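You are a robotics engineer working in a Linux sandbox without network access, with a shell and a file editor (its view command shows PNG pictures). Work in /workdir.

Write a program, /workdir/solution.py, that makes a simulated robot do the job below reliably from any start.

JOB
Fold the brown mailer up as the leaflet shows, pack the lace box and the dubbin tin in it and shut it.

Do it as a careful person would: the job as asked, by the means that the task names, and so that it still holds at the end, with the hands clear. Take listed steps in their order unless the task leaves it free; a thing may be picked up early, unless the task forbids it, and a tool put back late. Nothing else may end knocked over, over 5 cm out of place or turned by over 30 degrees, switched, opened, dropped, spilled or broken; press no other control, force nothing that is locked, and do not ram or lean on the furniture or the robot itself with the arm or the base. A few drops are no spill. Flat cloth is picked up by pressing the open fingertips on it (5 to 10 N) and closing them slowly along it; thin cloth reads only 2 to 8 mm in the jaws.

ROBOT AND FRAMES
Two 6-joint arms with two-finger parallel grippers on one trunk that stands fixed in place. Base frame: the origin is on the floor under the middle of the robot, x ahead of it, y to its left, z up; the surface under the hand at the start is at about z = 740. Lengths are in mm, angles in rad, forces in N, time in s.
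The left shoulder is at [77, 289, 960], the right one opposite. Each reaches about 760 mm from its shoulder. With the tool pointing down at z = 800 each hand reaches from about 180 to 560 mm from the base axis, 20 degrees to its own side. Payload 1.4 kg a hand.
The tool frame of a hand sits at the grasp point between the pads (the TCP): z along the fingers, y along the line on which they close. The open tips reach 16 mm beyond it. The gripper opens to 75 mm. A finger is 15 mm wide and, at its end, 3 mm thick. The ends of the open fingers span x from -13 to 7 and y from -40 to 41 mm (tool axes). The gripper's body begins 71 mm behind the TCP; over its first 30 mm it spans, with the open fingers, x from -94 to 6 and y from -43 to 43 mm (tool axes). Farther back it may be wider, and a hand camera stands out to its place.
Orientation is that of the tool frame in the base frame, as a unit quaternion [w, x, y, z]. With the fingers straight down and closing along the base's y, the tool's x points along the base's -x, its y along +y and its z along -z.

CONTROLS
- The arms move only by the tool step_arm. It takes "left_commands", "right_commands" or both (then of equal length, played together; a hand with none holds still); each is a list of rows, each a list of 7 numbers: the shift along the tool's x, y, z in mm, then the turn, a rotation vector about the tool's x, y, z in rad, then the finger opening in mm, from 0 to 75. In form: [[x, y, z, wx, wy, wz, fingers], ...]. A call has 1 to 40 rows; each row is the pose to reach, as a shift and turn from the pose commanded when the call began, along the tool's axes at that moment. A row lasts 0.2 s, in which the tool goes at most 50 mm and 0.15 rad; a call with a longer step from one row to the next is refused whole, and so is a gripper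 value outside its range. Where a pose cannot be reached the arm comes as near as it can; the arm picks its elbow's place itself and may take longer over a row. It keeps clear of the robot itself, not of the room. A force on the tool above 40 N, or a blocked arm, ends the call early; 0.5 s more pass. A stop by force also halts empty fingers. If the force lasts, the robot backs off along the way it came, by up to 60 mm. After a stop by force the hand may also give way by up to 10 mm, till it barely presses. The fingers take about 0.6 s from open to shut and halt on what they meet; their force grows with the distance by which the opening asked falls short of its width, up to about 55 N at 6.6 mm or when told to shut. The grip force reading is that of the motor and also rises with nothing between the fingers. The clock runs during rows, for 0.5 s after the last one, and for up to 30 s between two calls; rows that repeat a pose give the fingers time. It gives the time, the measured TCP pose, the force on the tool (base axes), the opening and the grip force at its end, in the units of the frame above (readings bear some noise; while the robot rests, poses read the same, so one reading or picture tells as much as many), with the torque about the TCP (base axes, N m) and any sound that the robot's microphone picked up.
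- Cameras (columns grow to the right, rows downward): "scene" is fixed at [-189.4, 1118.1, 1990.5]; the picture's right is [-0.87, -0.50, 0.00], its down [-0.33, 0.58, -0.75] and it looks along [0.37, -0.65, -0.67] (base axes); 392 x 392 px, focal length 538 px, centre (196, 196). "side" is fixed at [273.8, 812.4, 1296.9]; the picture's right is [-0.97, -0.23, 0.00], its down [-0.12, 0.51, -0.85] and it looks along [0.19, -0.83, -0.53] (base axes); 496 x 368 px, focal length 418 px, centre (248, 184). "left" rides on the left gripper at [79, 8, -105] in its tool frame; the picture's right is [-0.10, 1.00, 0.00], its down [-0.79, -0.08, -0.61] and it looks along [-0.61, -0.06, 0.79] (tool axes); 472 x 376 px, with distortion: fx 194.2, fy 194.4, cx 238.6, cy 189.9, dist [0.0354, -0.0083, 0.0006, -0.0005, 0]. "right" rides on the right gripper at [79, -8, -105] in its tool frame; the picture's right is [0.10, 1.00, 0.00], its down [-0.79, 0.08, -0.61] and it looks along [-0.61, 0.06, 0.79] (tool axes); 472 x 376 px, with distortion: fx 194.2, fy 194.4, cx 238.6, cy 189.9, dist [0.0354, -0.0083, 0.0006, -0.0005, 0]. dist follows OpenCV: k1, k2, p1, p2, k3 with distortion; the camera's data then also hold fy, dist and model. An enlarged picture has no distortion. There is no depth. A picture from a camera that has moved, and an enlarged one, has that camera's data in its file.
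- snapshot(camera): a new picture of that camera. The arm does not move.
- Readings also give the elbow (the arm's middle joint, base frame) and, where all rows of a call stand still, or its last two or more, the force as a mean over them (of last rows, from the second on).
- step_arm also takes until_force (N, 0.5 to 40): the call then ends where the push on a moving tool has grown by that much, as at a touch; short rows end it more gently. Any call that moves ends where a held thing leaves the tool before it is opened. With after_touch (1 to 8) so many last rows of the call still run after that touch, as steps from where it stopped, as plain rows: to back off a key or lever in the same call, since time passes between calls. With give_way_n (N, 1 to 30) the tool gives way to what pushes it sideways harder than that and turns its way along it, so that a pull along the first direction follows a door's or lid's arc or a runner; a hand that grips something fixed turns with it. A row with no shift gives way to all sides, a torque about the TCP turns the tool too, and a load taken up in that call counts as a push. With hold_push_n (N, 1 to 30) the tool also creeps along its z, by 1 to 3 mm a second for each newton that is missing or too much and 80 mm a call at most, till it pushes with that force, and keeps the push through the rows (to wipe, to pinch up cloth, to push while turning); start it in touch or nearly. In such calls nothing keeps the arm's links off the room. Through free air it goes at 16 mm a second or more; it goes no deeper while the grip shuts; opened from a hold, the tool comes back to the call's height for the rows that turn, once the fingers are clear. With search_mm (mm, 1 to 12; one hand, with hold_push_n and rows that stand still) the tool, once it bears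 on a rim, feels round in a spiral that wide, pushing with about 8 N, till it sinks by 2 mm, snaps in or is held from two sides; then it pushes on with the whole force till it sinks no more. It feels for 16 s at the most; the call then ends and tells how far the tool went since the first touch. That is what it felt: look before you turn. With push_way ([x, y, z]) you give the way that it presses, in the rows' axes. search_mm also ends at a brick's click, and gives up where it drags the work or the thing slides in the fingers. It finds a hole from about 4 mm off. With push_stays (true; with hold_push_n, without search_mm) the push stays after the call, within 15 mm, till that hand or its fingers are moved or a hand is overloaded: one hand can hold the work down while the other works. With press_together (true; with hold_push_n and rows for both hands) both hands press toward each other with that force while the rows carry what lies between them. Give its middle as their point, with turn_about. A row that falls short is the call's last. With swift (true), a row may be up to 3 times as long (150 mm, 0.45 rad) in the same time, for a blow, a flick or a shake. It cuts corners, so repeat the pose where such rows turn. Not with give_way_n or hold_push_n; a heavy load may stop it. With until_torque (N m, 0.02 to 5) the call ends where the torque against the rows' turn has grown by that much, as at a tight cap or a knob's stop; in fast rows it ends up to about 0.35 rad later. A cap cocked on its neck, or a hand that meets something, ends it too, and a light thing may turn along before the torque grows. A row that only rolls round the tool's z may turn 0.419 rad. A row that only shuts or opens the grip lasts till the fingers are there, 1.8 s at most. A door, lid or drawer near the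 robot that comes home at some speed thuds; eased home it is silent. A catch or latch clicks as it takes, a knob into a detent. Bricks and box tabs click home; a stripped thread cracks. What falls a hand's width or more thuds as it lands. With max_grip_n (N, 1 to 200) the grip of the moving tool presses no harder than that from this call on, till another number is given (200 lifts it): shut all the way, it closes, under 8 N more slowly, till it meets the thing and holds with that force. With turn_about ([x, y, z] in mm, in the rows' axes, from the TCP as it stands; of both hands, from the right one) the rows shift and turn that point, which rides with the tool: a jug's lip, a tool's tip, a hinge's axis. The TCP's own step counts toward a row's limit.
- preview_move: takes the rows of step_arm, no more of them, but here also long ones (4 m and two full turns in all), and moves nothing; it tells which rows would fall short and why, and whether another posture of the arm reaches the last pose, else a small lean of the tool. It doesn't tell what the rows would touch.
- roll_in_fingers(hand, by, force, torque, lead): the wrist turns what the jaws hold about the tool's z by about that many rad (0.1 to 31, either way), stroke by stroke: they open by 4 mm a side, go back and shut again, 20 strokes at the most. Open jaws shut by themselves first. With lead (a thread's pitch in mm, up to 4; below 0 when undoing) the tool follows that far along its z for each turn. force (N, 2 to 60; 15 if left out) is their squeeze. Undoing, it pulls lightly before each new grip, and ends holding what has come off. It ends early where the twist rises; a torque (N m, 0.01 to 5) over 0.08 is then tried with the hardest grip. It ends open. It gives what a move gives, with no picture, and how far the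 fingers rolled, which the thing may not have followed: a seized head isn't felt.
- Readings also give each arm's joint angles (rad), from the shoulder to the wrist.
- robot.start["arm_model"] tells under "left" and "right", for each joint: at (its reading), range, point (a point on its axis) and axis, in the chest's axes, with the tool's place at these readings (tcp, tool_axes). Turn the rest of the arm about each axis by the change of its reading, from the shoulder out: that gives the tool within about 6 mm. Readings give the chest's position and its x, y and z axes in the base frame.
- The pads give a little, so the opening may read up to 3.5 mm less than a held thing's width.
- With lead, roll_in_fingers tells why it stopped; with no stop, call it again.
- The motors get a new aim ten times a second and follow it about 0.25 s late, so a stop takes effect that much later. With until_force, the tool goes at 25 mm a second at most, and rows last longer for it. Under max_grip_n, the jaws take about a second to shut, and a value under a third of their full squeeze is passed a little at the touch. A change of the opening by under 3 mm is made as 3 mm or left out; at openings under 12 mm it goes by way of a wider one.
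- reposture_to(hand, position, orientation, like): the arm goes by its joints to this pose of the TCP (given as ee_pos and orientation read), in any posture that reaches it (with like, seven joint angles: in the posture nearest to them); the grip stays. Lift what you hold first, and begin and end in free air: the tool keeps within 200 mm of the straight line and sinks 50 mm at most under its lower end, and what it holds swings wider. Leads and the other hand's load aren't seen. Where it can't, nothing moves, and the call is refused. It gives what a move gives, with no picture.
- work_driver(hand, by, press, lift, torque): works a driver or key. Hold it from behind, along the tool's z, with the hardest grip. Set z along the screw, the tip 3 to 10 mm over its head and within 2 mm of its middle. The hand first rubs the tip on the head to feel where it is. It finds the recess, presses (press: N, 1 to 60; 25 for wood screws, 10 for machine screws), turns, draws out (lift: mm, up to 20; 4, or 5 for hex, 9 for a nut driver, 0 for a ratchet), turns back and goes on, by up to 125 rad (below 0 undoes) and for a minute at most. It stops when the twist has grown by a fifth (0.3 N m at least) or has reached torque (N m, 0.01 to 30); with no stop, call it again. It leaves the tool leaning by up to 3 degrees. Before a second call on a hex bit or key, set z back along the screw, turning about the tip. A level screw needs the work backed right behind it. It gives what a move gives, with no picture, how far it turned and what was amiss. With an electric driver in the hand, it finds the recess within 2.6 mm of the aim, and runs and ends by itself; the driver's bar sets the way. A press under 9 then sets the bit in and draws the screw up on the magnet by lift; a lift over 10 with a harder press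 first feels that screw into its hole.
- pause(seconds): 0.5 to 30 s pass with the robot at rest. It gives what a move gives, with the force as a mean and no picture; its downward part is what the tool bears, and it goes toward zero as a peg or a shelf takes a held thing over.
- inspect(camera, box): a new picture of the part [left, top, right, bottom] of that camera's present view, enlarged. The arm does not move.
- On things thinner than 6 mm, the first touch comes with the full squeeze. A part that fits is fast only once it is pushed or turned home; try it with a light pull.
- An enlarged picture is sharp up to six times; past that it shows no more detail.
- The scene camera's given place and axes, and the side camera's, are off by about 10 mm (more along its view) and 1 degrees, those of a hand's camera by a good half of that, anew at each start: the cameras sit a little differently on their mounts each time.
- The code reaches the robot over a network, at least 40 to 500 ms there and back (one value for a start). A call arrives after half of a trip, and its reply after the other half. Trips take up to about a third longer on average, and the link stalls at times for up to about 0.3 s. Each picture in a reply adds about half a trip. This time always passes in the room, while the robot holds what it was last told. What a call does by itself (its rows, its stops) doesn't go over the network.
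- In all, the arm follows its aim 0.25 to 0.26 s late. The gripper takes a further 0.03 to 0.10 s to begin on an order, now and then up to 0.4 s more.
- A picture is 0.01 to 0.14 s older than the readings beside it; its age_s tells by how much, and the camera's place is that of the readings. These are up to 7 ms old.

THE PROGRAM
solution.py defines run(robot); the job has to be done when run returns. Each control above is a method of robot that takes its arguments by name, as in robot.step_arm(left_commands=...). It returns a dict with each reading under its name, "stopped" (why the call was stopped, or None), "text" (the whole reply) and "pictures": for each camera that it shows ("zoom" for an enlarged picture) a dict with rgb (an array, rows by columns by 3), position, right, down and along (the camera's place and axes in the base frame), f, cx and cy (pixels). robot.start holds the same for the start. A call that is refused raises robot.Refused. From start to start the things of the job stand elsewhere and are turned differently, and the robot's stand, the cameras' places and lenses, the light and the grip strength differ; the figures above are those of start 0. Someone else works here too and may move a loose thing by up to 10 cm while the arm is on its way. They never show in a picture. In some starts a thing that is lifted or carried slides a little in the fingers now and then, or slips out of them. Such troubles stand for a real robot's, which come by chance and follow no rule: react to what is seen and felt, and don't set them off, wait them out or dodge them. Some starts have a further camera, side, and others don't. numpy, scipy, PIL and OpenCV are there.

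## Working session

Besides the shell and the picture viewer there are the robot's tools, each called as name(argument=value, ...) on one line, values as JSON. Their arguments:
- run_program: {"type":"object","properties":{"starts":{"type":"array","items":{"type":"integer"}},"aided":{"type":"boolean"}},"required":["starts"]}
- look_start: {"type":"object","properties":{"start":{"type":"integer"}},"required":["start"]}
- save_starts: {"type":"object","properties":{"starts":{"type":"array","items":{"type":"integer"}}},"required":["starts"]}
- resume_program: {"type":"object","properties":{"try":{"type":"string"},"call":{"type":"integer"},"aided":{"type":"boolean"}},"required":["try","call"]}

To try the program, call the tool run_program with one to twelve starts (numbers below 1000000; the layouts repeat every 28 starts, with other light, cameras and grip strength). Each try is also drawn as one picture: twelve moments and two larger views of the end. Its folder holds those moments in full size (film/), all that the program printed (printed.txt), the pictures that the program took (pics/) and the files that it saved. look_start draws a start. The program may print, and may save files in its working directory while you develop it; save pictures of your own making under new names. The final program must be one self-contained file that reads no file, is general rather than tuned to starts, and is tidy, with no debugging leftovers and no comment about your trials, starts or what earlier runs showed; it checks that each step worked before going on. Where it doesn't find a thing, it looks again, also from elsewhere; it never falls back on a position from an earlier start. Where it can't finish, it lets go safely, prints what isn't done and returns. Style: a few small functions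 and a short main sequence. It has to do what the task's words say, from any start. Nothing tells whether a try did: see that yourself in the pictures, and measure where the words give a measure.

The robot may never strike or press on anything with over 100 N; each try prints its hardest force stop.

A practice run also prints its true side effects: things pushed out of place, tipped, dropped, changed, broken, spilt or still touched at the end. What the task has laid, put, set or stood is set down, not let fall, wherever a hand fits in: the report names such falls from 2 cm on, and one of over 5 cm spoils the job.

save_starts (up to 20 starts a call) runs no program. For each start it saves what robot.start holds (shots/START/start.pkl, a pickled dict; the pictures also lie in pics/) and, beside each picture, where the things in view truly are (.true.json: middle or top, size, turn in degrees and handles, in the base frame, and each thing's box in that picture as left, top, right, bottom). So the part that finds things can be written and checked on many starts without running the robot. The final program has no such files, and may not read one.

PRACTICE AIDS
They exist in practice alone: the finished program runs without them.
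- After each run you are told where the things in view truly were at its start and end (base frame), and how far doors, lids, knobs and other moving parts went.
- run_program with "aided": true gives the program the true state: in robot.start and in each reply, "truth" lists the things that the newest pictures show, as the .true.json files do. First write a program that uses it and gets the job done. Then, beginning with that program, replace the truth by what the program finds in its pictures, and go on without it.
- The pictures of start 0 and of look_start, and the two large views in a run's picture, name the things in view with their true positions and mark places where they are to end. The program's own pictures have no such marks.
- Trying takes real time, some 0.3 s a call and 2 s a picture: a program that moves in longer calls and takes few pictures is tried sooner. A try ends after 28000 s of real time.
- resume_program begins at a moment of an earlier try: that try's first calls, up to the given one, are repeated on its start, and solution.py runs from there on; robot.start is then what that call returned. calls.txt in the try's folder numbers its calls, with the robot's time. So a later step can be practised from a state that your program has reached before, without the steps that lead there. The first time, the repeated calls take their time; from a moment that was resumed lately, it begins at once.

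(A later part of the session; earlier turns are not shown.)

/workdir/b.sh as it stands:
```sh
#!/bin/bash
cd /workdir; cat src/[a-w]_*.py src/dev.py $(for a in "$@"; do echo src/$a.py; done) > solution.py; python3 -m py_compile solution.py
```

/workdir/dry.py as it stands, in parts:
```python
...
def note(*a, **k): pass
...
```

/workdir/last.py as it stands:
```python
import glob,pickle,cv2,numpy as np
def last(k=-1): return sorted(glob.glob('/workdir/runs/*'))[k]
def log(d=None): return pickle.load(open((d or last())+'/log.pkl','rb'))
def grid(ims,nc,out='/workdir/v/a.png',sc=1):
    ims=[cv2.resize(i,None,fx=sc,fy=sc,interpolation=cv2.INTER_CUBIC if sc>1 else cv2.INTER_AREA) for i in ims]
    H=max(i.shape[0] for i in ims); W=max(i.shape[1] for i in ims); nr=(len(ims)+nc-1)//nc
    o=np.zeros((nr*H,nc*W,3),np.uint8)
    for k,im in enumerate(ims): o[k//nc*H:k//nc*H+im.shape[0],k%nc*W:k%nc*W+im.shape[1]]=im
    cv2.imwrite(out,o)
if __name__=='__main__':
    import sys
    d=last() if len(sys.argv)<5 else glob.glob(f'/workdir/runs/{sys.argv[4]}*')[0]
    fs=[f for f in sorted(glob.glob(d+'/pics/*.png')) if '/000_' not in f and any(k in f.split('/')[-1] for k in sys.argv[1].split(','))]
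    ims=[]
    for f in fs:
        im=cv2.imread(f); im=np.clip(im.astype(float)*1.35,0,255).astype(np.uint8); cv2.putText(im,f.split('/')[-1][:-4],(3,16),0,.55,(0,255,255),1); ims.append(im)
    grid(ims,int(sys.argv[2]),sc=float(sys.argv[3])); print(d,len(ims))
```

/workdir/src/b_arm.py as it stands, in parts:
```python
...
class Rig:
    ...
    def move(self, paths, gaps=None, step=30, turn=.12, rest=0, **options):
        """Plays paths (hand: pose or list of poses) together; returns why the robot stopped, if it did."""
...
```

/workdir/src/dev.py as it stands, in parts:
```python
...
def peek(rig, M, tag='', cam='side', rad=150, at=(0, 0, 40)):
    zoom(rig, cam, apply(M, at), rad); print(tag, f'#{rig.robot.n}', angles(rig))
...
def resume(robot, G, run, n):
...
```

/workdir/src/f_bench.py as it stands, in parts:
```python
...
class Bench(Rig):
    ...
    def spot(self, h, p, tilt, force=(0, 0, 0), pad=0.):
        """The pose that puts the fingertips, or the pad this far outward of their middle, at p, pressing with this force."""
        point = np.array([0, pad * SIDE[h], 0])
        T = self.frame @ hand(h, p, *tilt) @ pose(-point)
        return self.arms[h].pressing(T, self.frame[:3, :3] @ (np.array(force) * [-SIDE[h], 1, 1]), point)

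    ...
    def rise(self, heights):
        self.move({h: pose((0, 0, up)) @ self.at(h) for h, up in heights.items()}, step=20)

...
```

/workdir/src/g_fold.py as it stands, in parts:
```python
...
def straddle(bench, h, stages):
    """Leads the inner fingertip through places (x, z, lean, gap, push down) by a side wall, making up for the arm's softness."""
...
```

```bash
cd /workdir && cat runs/049_start0/printed.txt | cut -c1-230 | sed 's/,t0//; s/, 74[12].0\]/]/'| head -75
```

```text
pass 1 #102 [  4.9  -1.7 179.9] F [-0.6  0.9 -1.3] g0 M[369.0, -40.0],0.0 bw=98 fw=25 l=9 tf=17
under #105 [115.    0.4  18. ] F [-0.6  0.1 -0.6] g0 M[369.0, -40.0],0.0 bw=47 fw=25 l=1 tf=15
   over 0 131.0 [-10.4  -0.3  -7.4] M[369.0, -40.0],0.0 bw=124 fw=25 l=-20 tf=6
   over 1 135.0 [-10.4  -0.4  -8.3] M[369.0, -40.0],0.0 bw=129 fw=25 l=-27 tf=6
   over 2 139.0 [ -9.2   0.  -10. ] M[369.0, -40.0],0.0 bw=134 fw=25 l=-34 tf=6
   over 3 142.0 [-12.2  -0.6 -11. ] M[369.0, -40.0],0.0 bw=137 fw=25 l=-37 lbe=-4 rbe=-4 tf=6
   over 4 145.0 [-12.4  -0.5 -12.5] M[369.0, -40.0],0.0 bw=140 fw=25 l=-42 lbe=-11 rbe=-11 tf=6
   over 5 147.0 [-13.4   0.1 -15.9] M[369.0, -40.0],0.0 bw=143 fw=25 l=-45 lbe=-17 rbe=-17 tf=6
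   over 6 150.0 [-15.3  -2.2 -16.7] M[369.0, -40.0],0.0 bw=146 fw=25 l=-48 lbe=-24 rbe=-24 tf=6
   over 7 151.0 [-16.4  -2.9 -20. ] M[369.0, -40.0],0.0 bw=149 fw=25 l=-52 lbe=-34 rbe=-34 tf=6
   over 8 153.0 [-14.   -1.8 -17.5] M[369.0, -40.0],0.0 bw=150 fw=25 l=-54 lbe=-41 rbe=-41 tf=6
overfold #117 [13.6 -2.3 21.8] F [-14.   -1.8 -17.5] g0 M[369.0, -40.0],0.0 bw=153 fw=25 l=-58 lbe=-53 rbe=-53 tf=9
back done #121 [160.2  -0.9 107.9] F [ 0.1 -0.1  0.6] g0 M[369.0, -40.0],0.0 bw=86 fw=25 l=-31 lbe=-28 rbe=-28 tf=10
held #132 [25.6 -8.2  4.8] F [  0.2   0.  -20.5] g0 M[369.0, -40.0],0.0 bw=86 fw=25 l=-31 lbe=-28 rbe=-28
   over 0 133.0 [-6.4 -0.6 -4.2] M[369.0, -40.0],0.0 bw=86 fw=138 l=-31 lbe=-28 lfe=-6 rbe=-28 rfe=-6
   over 1 137.0 [-8.2 -1.1 -6.4] M[369.0, -40.0],0.0 bw=86 fw=142 l=-31 lbe=-28 lfe=-14 rbe=-28 rfe=-14
   over 2 140.0 [-10.3  -0.5  -7.5] M[369.0, -40.0],0.0 bw=86 fw=145 l=-31 lbe=-28 lfe=-22 rbe=-28 rfe=-22
   over 3 144.0 [-11.7  -0.4 -10.3] M[369.0, -39.0],0.0 bw=85 fw=148 l=-31 lbe=-28 lfe=-30 rbe=-28 rfe=-30
   over 4 148.0 [-10.9  -0.4 -10.3] M[369.0, -39.0],0.0 bw=85 fw=152 l=-31 lbe=-28 lfe=-46 rbe=-28 rfe=-46
   over 5 154.0 [-6.9 -0.5 -7.6] M[369.0, -39.0],0.0 bw=85 fw=158 l=-31 lbe=-28 lfe=-68 rbe=-28 rfe=-68
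overfold #143 [ 15.7 -25.   19.5] F [-6.9 -0.5 -7.6] g0 M[369.0, -39.0],0.0 bw=85 fw=159 l=-31 lbe=-28 lfe=-71 rbe=-28 rfe=-71
front done #147 [238.5 -23.7 119.4] F [ 0.8 -0.   0.4] g0 M[369.0, -39.0],0.0 bw=85 fw=95 l=-31 lbe=-28 lfe=-40 rbe=-28 rfe=-40 tf=10
  seen #149 [361.4 -33.1] 0.8 s=2.1 {'f': 95, 't': 8, 'b': 89, 'l': -37} 0.4s | true M[369.0, -39.0],0.0 bw=85 fw=95 l=-31 lbe=-28 lfe=-40 rbe=-28 rfe=-40 tf=10
pinched #153 [-60.5 -35.   36.8] F [ 0.2 -1.   0.2] g2 M[369.0, -40.0],0.0,t1 bw=85 fw=89 l=-31 lbe=-28 lfe=-40 rbe=-28 rfe=-40
  seen #159 [383.4  -9.3] -89.4 s=0.8 {'f': 100, 't': 8, 'b': 84, 'l': -34} 0.7s | true M[385.0, -17.0],-91.0 lbe=-28 lfe=-40 rbe=-28 rfe=-40
pinned #169 [18.9 -8.2  3.9] F [ -2.2   0.3 -22. ] g0 M[385.0, -17.0],-91.0 bw=83 fw=88 l=-31 lbe=-28 lfe=-40 rbe=-28 rfe=-40
-1 ear half #172 [131.8 -45.2  14.1] F [ 0.2  1.  -0.2] g0 M[385.0, -17.0],-91.0 bw=83 fw=90 l=-31 lbe=-28 lfe=28 rbe=-28 rfe=-40
-1 ear #174 [ 60.  -37.3  16.3] F [-0.8  0.5 -1.5] g0 M[385.0, -17.0],-91.0 bw=83 fw=86 l=-31 lbe=-28 lfe=151 rbe=-28 rfe=-40
-1 ear off #176 [182.3 -11.4 119.2] F [-0.2  0.8  0.4] g0 M[385.0, -17.0],-91.0 bw=83 fw=85 l=-31 lfe=87 rbe=-28 rfe=-40
1 ear half #179 [130.8  45.3  15.3] F [-0.2 -2.2 -0. ] g0 M[385.0, -17.0],-91.0 bw=83 fw=85 lbe=33 lfe=87 rbe=-28 rfe=-40
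1 ear #181 [58.1 35.6 18.4] F [-0.6  1.  -0.5] g0 M[385.0, -17.0],-91.0 bw=78 fw=85 l=-31 lbe=148 lfe=87 rbe=-28 rfe=-40
1 ear off #183 [180.4   8.1 117.8] F [0.5 0.1 1.7] g0 M[385.0, -17.0],-91.0 bw=78 fw=85 lbe=85 lfe=87 rbe=-28 rfe=-40
pinned #196 [18.7 -9.4  4.1] F [ -2.6   0.6 -24.8] g0 M[385.0, -17.0],-91.0 bw=78 fw=85 l=-31 lbe=85 lfe=87 rbe=-28 rfe=-40
-1 ear half #199 [130.8 -43.9  15.2] F [-0.5  1.1 -0.3] g0 M[385.0, -17.0],-91.0 bw=78 fw=90 l=-31 lbe=85 lfe=87 rbe=-28 rfe=28
-1 ear #201 [ 58.4 -35.8  16.7] F [-1.1 -0.6 -1.5] g0 M[385.0, -17.0],-91.0 bw=78 fw=87 l=-31 lbe=85 lfe=87 rbe=-28 rfe=152
-1 ear off #203 [179.   -9.2 120.3] F [-0.1  1.5  0.9] g0 M[385.0, -17.0],-91.0 bw=78 fw=86 lbe=85 lfe=87 rbe=-28 rfe=87
1 ear half #206 [130.8  46.1  14.4] F [-0.8 -2.1  1. ] g0 M[385.0, -17.0],-91.0 bw=78 fw=86 lbe=85 lfe=87 rbe=33 rfe=87
1 ear #208 [56.9 36.  18.3] F [-1.6  1.2 -0.7] g0 M[385.0, -17.0],-91.0 bw=77 fw=86 l=-31 lbe=85 lfe=87 rbe=148 rfe=87
1 ear off #210 [180.3  10.9 117.8] F [-0.4 -0.9  0.7] g0 M[385.0, -17.0],-90.0 bw=77 fw=86 lbe=85 lfe=87 rbe=85 rfe=87
   arc 18 [223.9 -16.8  15.6] [-13.    0.5  -2.1]
   arc 36 [209.1 -15.4  31.4] [-5.7  0.7 -1.4]
   arc 54 [180.  -12.2  42.5] [-1.9  1.3  0.1]
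  seen #219 [382.   -4.8] -88.6 s=2.9 {'f': 86, 't': 8, 'b': 86, 'l': -34, 'lfe': 88, 'lbe': 88, 'rfe': 88, 'rbe': 88, 'ri': 18} 0.2s | true M[386.0, -13.0],-91.0 bw=77 fw=86 l=-31 lbe=85 lfe=87 rbe=85 rfe=87 riw=11 row=
nudge #222 [ 72.2 -59.2  46.5] F [ 0.2  1.  -0.4] g0 M[386.0, -14.0],-91.0 bw=77 fw=91 l=-31 lbe=85 lfe=87 rbe=85 rfe=87 riw=11 row=2 rwt=6
nudged #224 [170.2 -90.  109.7] F [1.5 1.  0.1] g0 M[386.0, -14.0],-91.0 bw=77 fw=91 l=-31 lbe=85 lfe=87 rbe=85 rfe=87 riw=11 row=2 rwt=6
nudge #227 [121.7 103.6 123.6] F [-0.9 -2.9 -0.9] g0 M[386.0, -14.0],-91.0 bw=92 fw=91 l=-23 lbe=85 lfe=87 rbe=85 rfe=87 rlw=3 row=2 tf=10
nudged #229 [189.3 136.2 135.2] F [ 1.4  2.  -0.1] g0 M[386.0, -14.0],-91.0 bw=88 fw=91 l=-26 lbe=85 lfe=87 rbe=85 rfe=87 rlw=2 row=2
side up #233 [108.4  -9.9  89.9] F [-2.  -0.5 -0.7] g0 M[386.0, -14.0],-91.0 bw=86 fw=91 lbe=85 lfe=87 rbe=88 rfe=89 riw=16 rlw=2 row=78 rwt=12
side off #235 [220.   -8.3 136.1] F [ 0.1 -0.5  0.7] g0 M[386.0, -14.0],-91.0 bw=86 fw=91 l=-26 lbe=85 lfe=87 rbe=85 rfe=87 riw=11 row=39 rwt=7
jaw 100 85 lag[0. 0. 0.] #239 [100.7 -10.7  84.6] F [-0.7  1.8 -0.1] g40 M[386.0, -14.0],-91.0 bw=86 fw=90 lbe=85 lfe=87 rbe=89 rfe=89 riw=12 rlw=2 row=86 rwt=8
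jaw 88 82 lag[-1.1 -0.2  0.8] #242 [88.9 -9.2 81.8] F [-2.4  0.4 -2. ] g40 M[386.0, -14.0],-91.0 bw=86 fw=90 lbe=85 lfe=87 rbe=90 rfe=90 riw=20 rlw=2 row=90 rwt=17
jaw 80 75 lag[-1.1 -0.2  0.8] #244 [81.4 -8.8 74.6] F [-4.2  0.3 -3.9] g40 M[386.0, -14.0],-91.0 bw=86 fw=90 lbe=85 lfe=87 rbe=90 rfe=90 riw=24 rlw=2 row=90 rwt=40
jaw 76 66 lag[-1.1 -0.2  0.8] #246 [76.2 -9.4 64.9] F [-1.7 -0.4 -5. ] g40 M[386.0, -14.0],-91.0 bw=86 fw=90 lbe=85 lfe=87 rbe=90 rfe=90 riw=24 rlw=2 row=90 rwt=69
jaw 73 58 lag[-1.1 -0.2  0.8] #248 [ 72.3 -10.   57.8] F [-0.1  0.4 -4.1] g40 M[386.0, -14.0],-91.0 bw=86 fw=90 lbe=85 lfe=87 rbe=90 rfe=90 riw=22 rlw=2 row=90 rwt=86
jaw 71 51 lag[-1.1 -0.2  0.8] #250 [70.2 -9.9 50.7] F [-1.6  1.  -4.6] g37 M[386.0, -14.0],-91.0 bw=86 fw=90 lbe=85 lfe=87 rbe=90 rfe=90 riw=23 rlw=2 row=90 rwt=97
jaw 71 43 lag[-1.1 -0.2  0.8] #252 [70.7 -9.1 43.5] F [-1.7  0.  -4.5] g33 M[386.0, -14.0],-91.0 bw=86 fw=90 lbe=85 lfe=87 rbe=90 rfe=90 riw=37 rlw=2 row=90 rwt=98
jaw 75 34 lag[-1.1 -0.2  0.8] #254 [ 75.7 -10.1  33.3] F [-1.9  0.7 -3.1] g26 M[386.0, -14.0],-91.0 bw=86 fw=90 lbe=85 lfe=87 rbe=90 rfe=90 riw=53 rlw=2 row=90 rwt=99
jaw 80 26 lag[-0.6  0.2 -1.8] #257 [78.8 -9.1 30.5] F [ -2.5   3.4 -16.3] g21 M[386.0, -14.0],-91.0 bw=86 fw=90 lbe=85 lfe=87 rbe=90 rfe=90 riw=62 rlw=2 row=90 rwt=98
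jaw 86 22 lag[-0.6  0.2 -1.8] #259 [83.6 -9.4 29.3] F [ -5.9   3.8 -22.4] g20 M[386.0, -14.0],-91.0 bw=86 fw=90 lbe=85 lfe=87 rbe=90 rfe=90 riw=63 rlw=2 row=90 rwt=98
STOP 260 stopped in row 4 (right hand): the held thing left the tool; the commanded pose is now the measured one
done #261 [92.8 -8.8 76.8] F [ 0.2 -0.3  0.9] g16 M[384.0, -16.0],-92.0 bw=86 fw=90 l=-27 lbe=85 lfe=87 low=1 rbe=85 rfe=88 riw=48 rlw=1 row=57 rwt=58
 #262 M[384.0, -16.0],-92.0 bw=86 fw=90 l=-27 lbe=85 lfe=87 low=1 rbe=85 rfe=88 riw=48 rlw=1 row=57 rwt=58
 #263 M[384.0, -16.0],-92.0 bw=86 fw=90 l=-27 lbe=85 lfe=87 low=1 rbe=85 rfe=88 riw=48 rlw=1 row=57 rwt=58
```

```bash
cd /workdir
cat > src/x12.py <<'EOF'
def main(robot, G):
    b, M = resume(robot, G, '049', 253); h = R
    straddle(b, h, ((73, 26, 6, 30, 0), (71, 19, 0, 32, 0)))
    for f in (20, 35, 200):
        b.move({h: b.spot(h, (95, -10, 19), (0, 20))}, {h: 0}, step=3, rest=6, max_grip_n=f)
        note(b, f'pinched {f}', h); print(b.reply['right_finger_gap'], b.reply['right_grip_force'])
    b.move({}, {h: 30}, rest=3, max_grip_n=200)
    note(b, 'opened', h)
    b.rise({h: 80}); note(b, 'done', R); peek(b, b.M, rad=160); peek(b, b.M, rad=160, cam='scene')
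EOF
./b.sh x12
```

```text
(no output)
```

resume_program(try="049_start0", call=253, aided=true)

```text
start 0: the program ran to its end; ended at 439 s after 19 calls; force stops 0; side effects: mailer is still touched; picture: runs/050_start0/film.png
truly, at the start (base frame, mm): brown mailer middle [411.0, -49.0, 741.0], turned -98.0 degrees; lace box middle [647.0, -268.0, 748.0], turned -96.0 degrees; brown mailer inside top [415.0, -50.0, 743.0], turned -98.0 degrees; dubbin tin middle [428.0, 370.0, 749.0], turned 167.0 degrees; brown mailer left front ear middle [340.0, 84.0, 741.0], turned to -0.0 degrees (shut 90.0, open 0.0); brown mailer left wall top middle [435.0, 114.0, 741.0], turned to 0.0 degrees (shut 90.0, open 0.0); brown mailer left outer wall middle [430.0, 80.0, 741.0], turned to -0.0 degrees (shut 90.0, open 0.0); brown mailer left inner wall middle [440.0, 148.0, 741.0], turned to 0.0 degrees (shut 90.0, open 0.0); brown mailer front wall middle [322.0, -36.0, 741.0], turned to 0.0 degrees (shut 90.0, open 0.0); brown mailer left back ear middle [517.0, 58.0, 741.0], turned to 0.0 degrees (shut 90.0, open 0.0); brown mailer back wall middle [501.0, -62.0, 741.0], turned to -0.0 degrees (shut 90.0, open 0.0); brown mailer right front ear middle [305.0, -156.0, 741.0], turned to -0.0 degrees (shut 90.0, open 0.0); brown mailer right inner wall middle [382.0, -246.0, 741.0], turned to 0.0 degrees (shut 90.0, open 0.0); brown mailer left lid wing middle [605.0, 34.0, 741.0], turned to 0.0 degrees (shut 90.0, open 0.0); brown mailer right outer wall middle [392.0, -178.0, 741.0], turned to -0.0 degrees (shut 90.0, open 0.0); brown mailer right wall top middle [387.0, -212.0, 741.0], turned to 0.0 degrees (shut 90.0, open 0.0)
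truly, at the end (base frame, mm): brown mailer middle [386.0, -14.0, 741.0], turned -91.0 degrees; lace box middle [647.0, -268.0, 748.0], turned -96.0 degrees; brown mailer inside top [390.0, -14.0, 743.0], turned -91.0 degrees; dubbin tin middle [428.0, 370.0, 749.0], turned 167.0 degrees; brown mailer front wall middle [327.0, -13.0, 773.0], turned to 90.5 degrees (shut 90.0, open 0.0); brown mailer right wall top middle [385.0, -109.0, 806.0], turned to 69.4 degrees (shut 90.0, open 0.0); brown mailer left front ear middle [354.0, 83.0, 771.0], turned to 86.8 degrees (shut 90.0, open 0.0); brown mailer back wall middle [447.0, -15.0, 773.0], turned to 86.0 degrees (shut 90.0, open 0.0); brown mailer right inner wall middle [385.0, -105.0, 776.0], turned to 109.2 degrees (shut 90.0, open 0.0); brown mailer right outer wall middle [385.0, -112.0, 773.0], turned to 89.9 degrees (shut 90.0, open 0.0); brown mailer right front ear middle [352.0, -109.0, 771.0], turned to 89.6 degrees (shut 90.0, open 0.0); brown mailer left back ear middle [422.0, 83.0, 773.0], turned to 84.6 degrees (shut 90.0, open 0.0); brown mailer right back ear middle [420.0, -109.0, 773.0], turned to 89.6 degrees (shut 90.0, open 0.0); brown mailer left outer wall middle [387.0, 116.0, 742.0], turned to 0.1 degrees (shut 90.0, open 0.0); brown mailer right lid wing middle [476.0, -125.0, 855.0], turned to 1.4 degrees (shut 90.0, open 0.0); brown mailer left wall top middle [388.0, 151.0, 742.0], turned to -0.0 degrees (shut 90.0, open 0.0)
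truly, parts that move: brown mailer left front ear turns from 90 (shut) to 0 (open) degrees: -0 at the start, -70.9 to 151.1 on the way, 86.8 at the end; brown mailer left wall top turns from 90 (shut) to 0 (open) degrees: 0 at the start, 0 to 0 on the way, -0 at the end; brown mailer left outer wall turns from 90 (shut) to 0 (open) degrees: -0 at the start, -0 to 0.1 on the way, 0.1 at the end; brown mailer left inner wall turns from 90 (shut) to 0 (open) degrees: 0 at the start, 0 to 0 on the way, -0 at the end; brown mailer front wall turns from 90 (shut) to 0 (open) degrees: 0 at the start, 0 to 158.8 on the way, 90.5 at the end; brown mailer left back ear turns from 90 (shut) to 0 (open) degrees: 0 at the start, -53.2 to 147.7 on the way, 84.6 at the end; brown mailer back wall turns from 90 (shut) to 0 (open) degrees: -0 at the start, -0 to 153.4 on the way, 86 at the end; brown mailer right front ear turns from 90 (shut) to 0 (open) degrees: -0 at the start, -70.9 to 152.1 on the way, 89.6 at the end
jaw 73 26 lag[ 1.4 -0.4 -1.4] #256 [71.7 -8.7 26.9] F [ 0.4  1.2 -2.3] g30 M[386.0, -14.0, 741.0],-91.0,t0 bw=86 fw=90 lbe=85 lfe=87 rbe=90 rfe=90 riw=52 rlw=2 row=90 rwt=99
jaw 71 19 lag[ 6.8 -5.2 -3.4] #260 [68.6 -8.6 18.3] F [ 1.4 -0.3 -0. ] g32 M[386.0, -14.0, 741.0],-91.0,t0 bw=86 fw=90 lbe=85 lfe=87 rbe=90 rfe=90 riw=56 rlw=2 row=90 rwt=98
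pinched 20 #262 [90.9 -8.7 19.6] F [ 0.4 -0.   0.1] g19 M[386.0, -14.0, 741.0],-91.0,t0 bw=86 fw=90 lbe=85 lfe=87 rbe=89 rfe=90 riw=84 rlw=2 row=89 rwt=83
19.3 15.9
pinched 35 #264 [ 95.1 -10.2  19.2] F [ 0.4 -0.4  4.2] g9 M[386.0, -14.0, 741.0],-91.0,t0 bw=86 fw=90 lbe=85 lfe=87 rbe=90 rfe=90 riw=110 rlw=1 row=90 rwt=70
8.8 35.1
pinched 200 #266 [ 95.4 -10.5  19.2] F [ 0.3 -0.6  4.1] g9 M[386.0, -14.0, 741.0],-91.0,t0 bw=86 fw=90 lbe=85 lfe=87 rbe=90 rfe=90 riw=110 rlw=1 row=90 rwt=70
8.8 35.0
opened #268 [ 95.2 -10.2  19.6] F [0.1 0.1 0.3] g30 M[386.0, -14.0, 741.0],-91.0,t0 bw=86 fw=90 lbe=85 lfe=87 rbe=90 rfe=90 riw=109 rlw=1 row=90 rwt=69
done #270 [97.6 -9.8 99.3] F [ 0.1 -0.1  1.3] g30 M[386.0, -14.0, 741.0],-91.0,t0 bw=86 fw=90 lbe=85 lfe=87 rbe=90 rfe=90 riw=109 rlw=1 row=90 rwt=69
 #271 M[386.0, -14.0, 741.0],-91.0,t0 bw=86 fw=90 lbe=85 lfe=87 rbe=90 rfe=90 riw=109 rlw=1 row=90 rwt=69
 #272 M[386.0, -14.0, 741.0],-91.0,t0 bw=86 fw=90 lbe=85 lfe=87 rbe=90 rfe=90 riw=109 rlw=1 row=90 rwt=69
```

```bash
cd /workdir
python3 -c "
from last import *
import glob
fs=sorted(glob.glob('runs/050_start0/pics/*.png'))[-4:]
print(fs)
ims=[cv2.imread(f) for f in fs]
ims=[np.clip(cv2.resize(i,(800,int(800*i.shape[0]/i.shape[1])),interpolation=cv2.INTER_CUBIC)*1.4,0,255).astype(np.uint8) for i in ims]
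grid(ims,2)"; tail -22 runs/050_start0/calls.txt | cut -c1-200
```

```text
['runs/050_start0/pics/309_right.png', 'runs/050_start0/pics/311_right.png', 'runs/050_start0/pics/312_zoom.png', 'runs/050_start0/pics/313_zoom.png']
251 422.1 s step_arm
252 422.1 s snapshot
253 423.9 s step_arm
254 425.0 s step_arm
255 425.7 s step_arm
256 425.8 s snapshot
257 427.4 s step_arm
258 428.1 s step_arm
259 428.9 s step_arm
260 429.0 s snapshot
261 431.4 s step_arm
262 431.5 s snapshot
263 433.5 s step_arm
264 433.6 s snapshot
265 435.6 s step_arm
266 435.7 s snapshot
267 437.3 s step_arm
268 437.4 s snapshot
269 439.0 s step_arm
270 439.1 s snapshot
271 439.2 s inspect
272 439.3 s inspect
```

View /workdir/v/a.png

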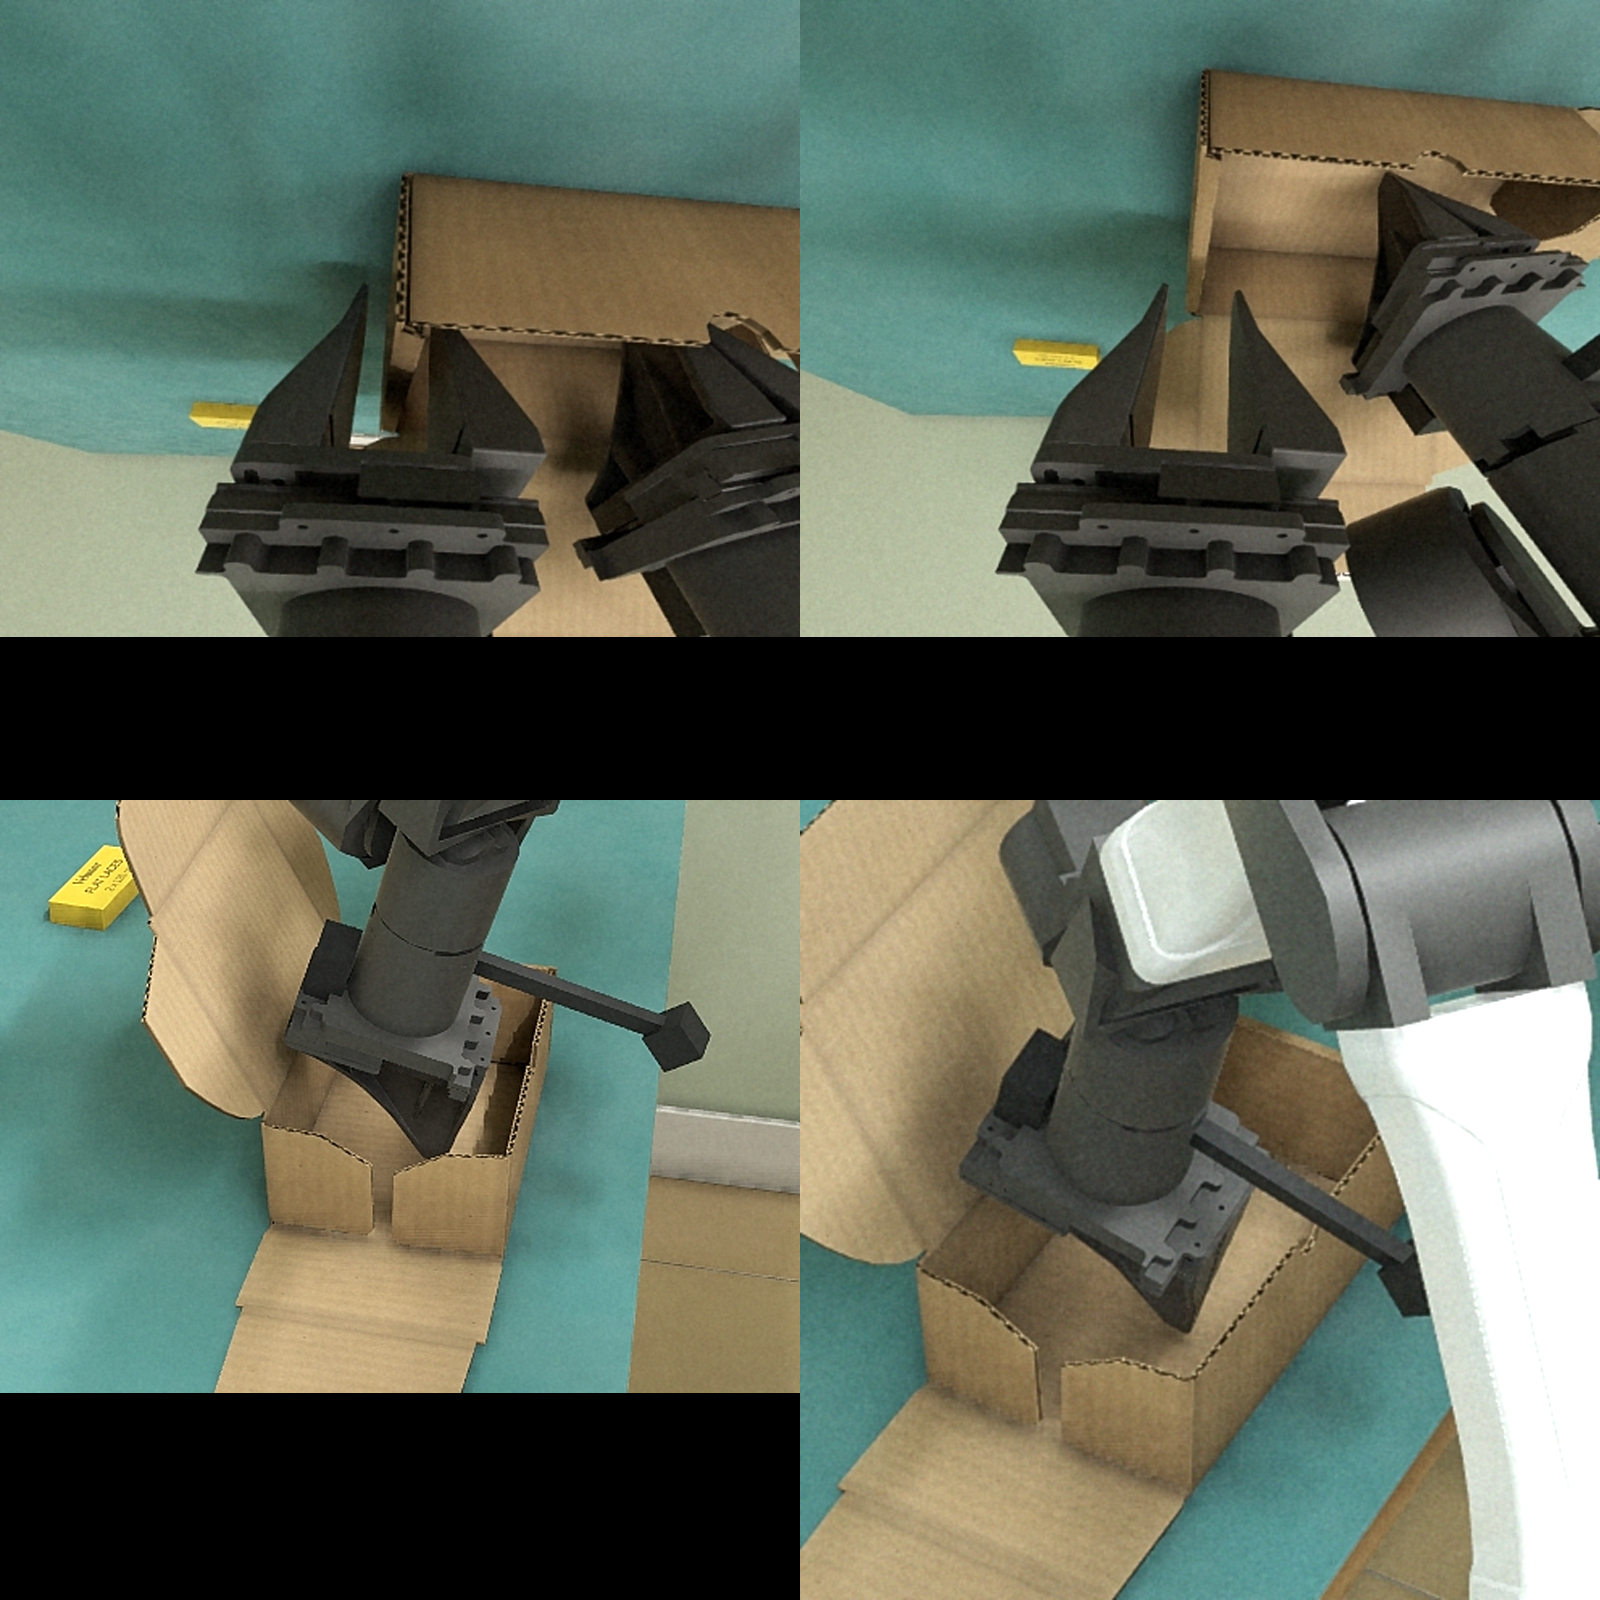

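```bash
cd /workdir && cat > src/x12.py <<'EOF'
def main(robot, G):
    b, M = resume(robot, G, '050', 265); h = R
    for n in (6, 12, 18, 24):
        b.move({h: b.spot(h, (95, -10, 19), (0, 20), (0, 0, -n))}, step=2, rest=2)
        note(b, f'down {n}', h)
    print(b.reply['text'][:1500])
    b.move({h: b.spot(h, (95, -10, 19), (0, 20))}, step=3)
    b.move({}, {h: 30}, rest=3, max_grip_n=200)
    note(b, 'opened', h)
    b.rise({h: 70}); t = (50, 12)
    b.move({h: b.spot(h, (76, 0, 80), t)}, {h: 0})
    for n in (0, 5, 10, 15, 20, 25):
        b.move({h: b.spot(h, (76, 0, 61), t, (n * .25, 0, -n))}, step=3, rest=2)
        note(b, f'press {n}', h)
    b.move({h: b.spot(h, (76, 0, 90), t)}, step=8); note(b, 'off', h)
EOF
./b.sh x12
```

```text
(no output)
```

resume_program(try="050_start0", call=265, aided=true)

```text
start 0: the program ran to its end; ended at 466 s after 27 calls; force stops 0; side effects: mailer is still touched; picture: runs/051_start0/film.png
truly, at the start (base frame, mm): brown mailer middle [411.0, -49.0, 741.0], turned -98.0 degrees; lace box middle [647.0, -268.0, 748.0], turned -96.0 degrees; brown mailer inside top [415.0, -50.0, 743.0], turned -98.0 degrees; dubbin tin middle [428.0, 370.0, 749.0], turned 167.0 degrees; brown mailer left front ear middle [340.0, 84.0, 741.0], turned to -0.0 degrees (shut 90.0, open 0.0); brown mailer left wall top middle [435.0, 114.0, 741.0], turned to 0.0 degrees (shut 90.0, open 0.0); brown mailer left outer wall middle [430.0, 80.0, 741.0], turned to -0.0 degrees (shut 90.0, open 0.0); brown mailer left inner wall middle [440.0, 148.0, 741.0], turned to 0.0 degrees (shut 90.0, open 0.0); brown mailer front wall middle [322.0, -36.0, 741.0], turned to 0.0 degrees (shut 90.0, open 0.0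); brown mailer left back ear middle [517.0, 58.0, 741.0], turned to 0.0 degrees (shut 90.0, open 0.0); brown mailer back wall middle [501.0, -62.0, 741.0], turned to -0.0 degrees (shut 90.0, open 0.0); brown mailer right front ear middle [305.0, -156.0, 741.0], turned to -0.0 degrees (shut 90.0, open 0.0); brown mailer right inner wall middle [382.0, -246.0, 741.0], turned to 0.0 degrees (shut 90.0, open 0.0); brown mailer left lid wing middle [605.0, 34.0, 741.0], turned to 0.0 degrees (shut 90.0, open 0.0); brown mailer right outer wall middle [392.0, -178.0, 741.0], turned to -0.0 degrees (shut 90.0, open 0.0); brown mailer right wall top middle [387.0, -212.0, 741.0], turned to 0.0 degrees (shut 90.0, open 0.0)
truly, at the end (base frame, mm): brown mailer middle [385.0, -18.0, 741.0], turned -91.0 degrees; lace box middle [647.0, -268.0, 748.0], turned -96.0 degrees; brown mailer inside top [389.0, -18.0, 743.0], turned -91.0 degrees; dubbin tin middle [428.0, 370.0, 749.0], turned 167.0 degrees; brown mailer right wall top middle [383.0, -113.0, 804.0], turned to 94.7 degrees (shut 90.0, open 0.0); brown mailer front wall middle [326.0, -16.0, 773.0], turned to 90.5 degrees (shut 90.0, open 0.0); brown mailer right inner wall middle [383.0, -109.0, 773.0], turned to 84.6 degrees (shut 90.0, open 0.0); brown mailer right outer wall middle [383.0, -116.0, 773.0], turned to 89.6 degrees (shut 90.0, open 0.0); brown mailer left front ear middle [355.0, 80.0, 771.0], turned to 86.8 degrees (shut 90.0, open 0.0); brown mailer back wall middle [445.0, -19.0, 773.0], turned to 87.9 degrees (shut 90.0, open 0.0); brown mailer left back ear middle [421.0, 79.0, 773.0], turned to 84.6 degrees (shut 90.0, open 0.0); brown mailer right lid wing middle [471.0, -130.0, 856.0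], turned to 1.4 degrees (shut 90.0, open 0.0); brown mailer left outer wall middle [388.0, 112.0, 742.0], turned to 0.0 degrees (shut 90.0, open 0.0); brown mailer lid middle [474.0, -20.0, 855.0], turned to -26.7 degrees (shut 90.0, open 0.0); brown mailer left wall top middle [389.0, 147.0, 742.0], turned to -0.0 degrees (shut 90.0, open 0.0); brown mailer left lid wing middle [477.0, 91.0, 855.0], turned to 0.1 degrees (shut 90.0, open 0.0)
truly, parts that move: brown mailer left front ear turns from 90 (shut) to 0 (open) degrees: -0 at the start, -0 to 86.8 on the way, 86.8 at the end; brown mailer left wall top turns from 90 (shut) to 0 (open) degrees: 0 at the start, 0 to 0 on the way, -0 at the end; brown mailer left outer wall turns from 90 (shut) to 0 (open) degrees: -0 at the start, -0 to 0.1 on the way, 0 at the end; brown mailer left inner wall turns from 90 (shut) to 0 (open) degrees: 0 at the start, 0 to 0 on the way, 0 at the end; brown mailer front wall turns from 90 (shut) to 0 (open) degrees: 0 at the start, 0 to 90.5 on the way, 90.5 at the end; brown mailer left back ear turns from 90 (shut) to 0 (open) degrees: 0 at the start, 0 to 84.6 on the way, 84.6 at the end; brown mailer back wall turns from 90 (shut) to 0 (open) degrees: -0 at the start, -0 to 87.9 on the way, 87.9 at the end; brown mailer right front ear turns from 90 (shut) to 0 (open) degrees: -0 at the start, -0 to 89.6 on the way, 89.5 at the end
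.1 -13.2] g9 M[386.0, -14.0, 741.0],-91.0,t0 bw=86 fw=90 l=-26 lbe=85 lfe=87 rfe=90 riw=109 rlw=1 row=90 rwt=71
down 18 #271 [94.6 -8.5 20.6] F [ -0.8   1.4 -23.8] g9 M[386.0, -14.0, 741.0],-91.0,t0 bw=86 fw=90 l=-26 lbe=85 lfe=87 rfe=90 riw=109 rlw=1 row=90 rwt=71
down 24 #273 [ 97.2 -11.8  17.7] F [ -1.7   2.4 -25. ] g9 M[386.0, -14.0, 741.0],-91.0,t0 bw=86 fw=90 l=-26 lbe=85 lfe=87 rfe=90 riw=108 rlw=1 row=90 rwt=73
time: 443.1
left_ee_pos: [365.0, 0.9, 761.3]
left_orientation: [0.124, -0.028, 0.986, -0.104]
left_contact_force: [0.0, 4.7, 22.2]
left_mean force: [-0.27, 4.44, 23.05]
left_wrist_torque: [0.07, 0.09, -0.04]
left_finger_gap: 0.0
left_grip_force: 37.8
left_joint angles: [0.71, 0.689, 0.0, 1.831, 0.297, 1.583, 0.763]
left_elbow: [203.0, 176.8, 1164.0]
right_ee_pos: [365.1, -113.2, 771.1]
right_orientation: [0.156, -0.004, 0.988, -0.004]
right_contact_force: [-2.4, -1.8, 25.0]
right_mean force: [-1.57, -0.42, 26.19]
right_wrist_torque: [-0.17, -0.17, -0.15]
right_finger_gap: 8.6
right_grip_force: 33.9
right_joint angles: [0.567, 0.517, 0.0, 2.065, 0.297, 1.744, 0.536]
right_elbow: [186.9, -219.0, 1189.8]
right joints allow a turn about the tool's z of: [1.571, 0.0]
chest position: [-0.7, 0.2, 960.1]
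chest axes: [[1.0, 0.0, 0.0006], [0.0, 1.0, -0.0002], [-0.0006, 0.0002, 1.0]]
opened #276 [95.9 -9.4 18.9] F [-0.3  0.1  0.1] g30 M[386.0, -14.0, 741.0],-91.0,t0 bw=86 fw=90 l=-26 lbe=85 lfe=87 rfe=90 riw=102 rlw=1 row=90 rwt=77
press 0 #280 [77.3  0.6 63.2] F [ 0.3 -0.4 -1.3] g0 M[386.0, -14.0, 741.0],-91.0,t0 bw=86 fw=90 l=-26 lbe=85 lfe=87 riw=102 rlw=1 row=90 rwt=77
press 5 #282 [79.4 -0.1 58.4] F [ 1.7 -1.4 -1.1] g0 M[386.0, -14.0, 741.0],-91.0,t0 bw=86 fw=90 l=-26 lbe=85 lfe=87 riw=100 rlw=1 row=90 rwt=79
  # 283 heard: click, click
press 10 #284 [79.5  0.9 58.9] F [ 0.5 -0.7 -7.9] g0 M[386.0, -14.0, 741.0],-91.0,t0 bw=88 fw=90 l=-26 lbe=85 lfe=87 riw=99 rlw=1 row=90 rwt=81
press 15 #286 [79.6  0.8 59.1] F [  1.7  -1.4 -11.7] g0 M[386.0, -14.0, 741.0],-91.0,t0 bw=88 fw=90 l=-26 lbe=85 lfe=87 riw=98 rlw=1 row=90 rwt=81
press 20 #288 [79.3  0.4 57.5] F [  0.6  -1.  -13.3] g0 M[386.0, -14.0, 741.0],-91.0,t0 bw=88 fw=90 l=-26 lbe=85 lfe=87 riw=92 rlw=1 row=90 rwt=88
press 25 #290 [79.5  0.7 57.8] F [  2.3  -1.4 -18.4] g0 M[386.0, -14.0, 741.0],-91.0,t0 bw=88 fw=90 l=-26 lbe=85 lfe=87 riw=86 rlw=1 row=90 rwt=95
off #292 [79.1  0.4 90. ] F [-0.1 -1.7  0.4] g0 M[385.0, -18.0, 741.0],-91.0,t0 bw=88 fw=90 l=-27 lbe=85 lfe=87 riw=85 rlw=1 row=90 rwt=95
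```

```bash
cd /workdir && head -c 3000 runs/051_start0/printed.txt
```

```text
down 6 #267 [93.5 -7.1 21.2] F [ 2.1 -2.1 -7.1] g9 M[386.0, -14.0, 741.0],-91.0,t0 bw=86 fw=90 l=-26 lbe=85 lfe=87 rfe=90 riw=110 rlw=1 row=90 rwt=71
down 12 #269 [95.  -9.8 20. ] F [  0.9   2.1 -13.2] g9 M[386.0, -14.0, 741.0],-91.0,t0 bw=86 fw=90 l=-26 lbe=85 lfe=87 rfe=90 riw=109 rlw=1 row=90 rwt=71
down 18 #271 [94.6 -8.5 20.6] F [ -0.8   1.4 -23.8] g9 M[386.0, -14.0, 741.0],-91.0,t0 bw=86 fw=90 l=-26 lbe=85 lfe=87 rfe=90 riw=109 rlw=1 row=90 rwt=71
down 24 #273 [ 97.2 -11.8  17.7] F [ -1.7   2.4 -25. ] g9 M[386.0, -14.0, 741.0],-91.0,t0 bw=86 fw=90 l=-26 lbe=85 lfe=87 rfe=90 riw=108 rlw=1 row=90 rwt=73
time: 443.1
left_ee_pos: [365.0, 0.9, 761.3]
left_orientation: [0.124, -0.028, 0.986, -0.104]
left_contact_force: [0.0, 4.7, 22.2]
left_mean force: [-0.27, 4.44, 23.05]
left_wrist_torque: [0.07, 0.09, -0.04]
left_finger_gap: 0.0
left_grip_force: 37.8
left_joint angles: [0.71, 0.689, 0.0, 1.831, 0.297, 1.583, 0.763]
left_elbow: [203.0, 176.8, 1164.0]
right_ee_pos: [365.1, -113.2, 771.1]
right_orientation: [0.156, -0.004, 0.988, -0.004]
right_contact_force: [-2.4, -1.8, 25.0]
right_mean force: [-1.57, -0.42, 26.19]
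right_wrist_torque: [-0.17, -0.17, -0.15]
right_finger_gap: 8.6
right_grip_force: 33.9
right_joint angles: [0.567, 0.517, 0.0, 2.065, 0.297, 1.744, 0.536]
right_elbow: [186.9, -219.0, 1189.8]
right joints allow a turn about the tool's z of: [1.571, 0.0]
chest position: [-0.7, 0.2, 960.1]
chest axes: [[1.0, 0.0, 0.0006], [0.0, 1.0, -0.0002], [-0.0006, 0.0002, 1.0]]
opened #276 [95.9 -9.4 18.9] F [-0.3  0.1  0.1] g30 M[386.0, -14.0, 741.0],-91.0,t0 bw=86 fw=90 l=-26 lbe=85 lfe=87 rfe=90 riw=102 rlw=1 row=90 rwt=77
press 0 #280 [77.3  0.6 63.2] F [ 0.3 -0.4 -1.3] g0 M[386.0, -14.0, 741.0],-91.0,t0 bw=86 fw=90 l=-26 lbe=85 lfe=87 riw=102 rlw=1 row=90 rwt=77
press 5 #282 [79.4 -0.1 58.4] F [ 1.7 -1.4 -1.1] g0 M[386.0, -14.0, 741.0],-91.0,t0 bw=86 fw=90 l=-26 lbe=85 lfe=87 riw=100 rlw=1 row=90 rwt=79
  # 283 heard: click, click
press 10 #284 [79.5  0.9 58.9] F [ 0.5 -0.7 -7.9] g0 M[386.0, -14.0, 741.0],-91.0,t0 bw=88 fw=90 l=-26 lbe=85 lfe=87 riw=99 rlw=1 row=90 rwt=81
press 15 #286 [79.6  0.8 59.1] F [  1.7  -1.4 -11.7] g0 M[386.0, -14.0, 741.0],-91.0,t0 bw=88 fw=90 l=-26 lbe=85 lfe=87 riw=98 rlw=1 row=90 rwt=81
press 20 #288 [79.3  0.4 57.5] F [  0.6  -1.  -13.3] g0 M[386.0, -14.0, 741.0],-91.0,t0 bw=88 fw=90 l=-26 lbe=85 lfe=87 riw=92 rlw=1 row=90 rwt=88
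press 25 #290 [79.5  0.7 57.8] F [  2.3  -1.4 -18.4] g0 M[386.0, -14.0, 741.0],-91.0,t0 bw=88 fw=90 l=-26 lbe=85 lfe=87 riw=86 rlw=1 row=90 rwt=95
off #292 [79.1  0.4 90. ] F [-0.1 -1.7  0.4] g0 M[385.0, -18.0, 741.0],-91.0,t0 bw=88 fw=90 l=-27 lbe=85 lfe=87 riw=85 rlw=1 row=90 rwt=95
```

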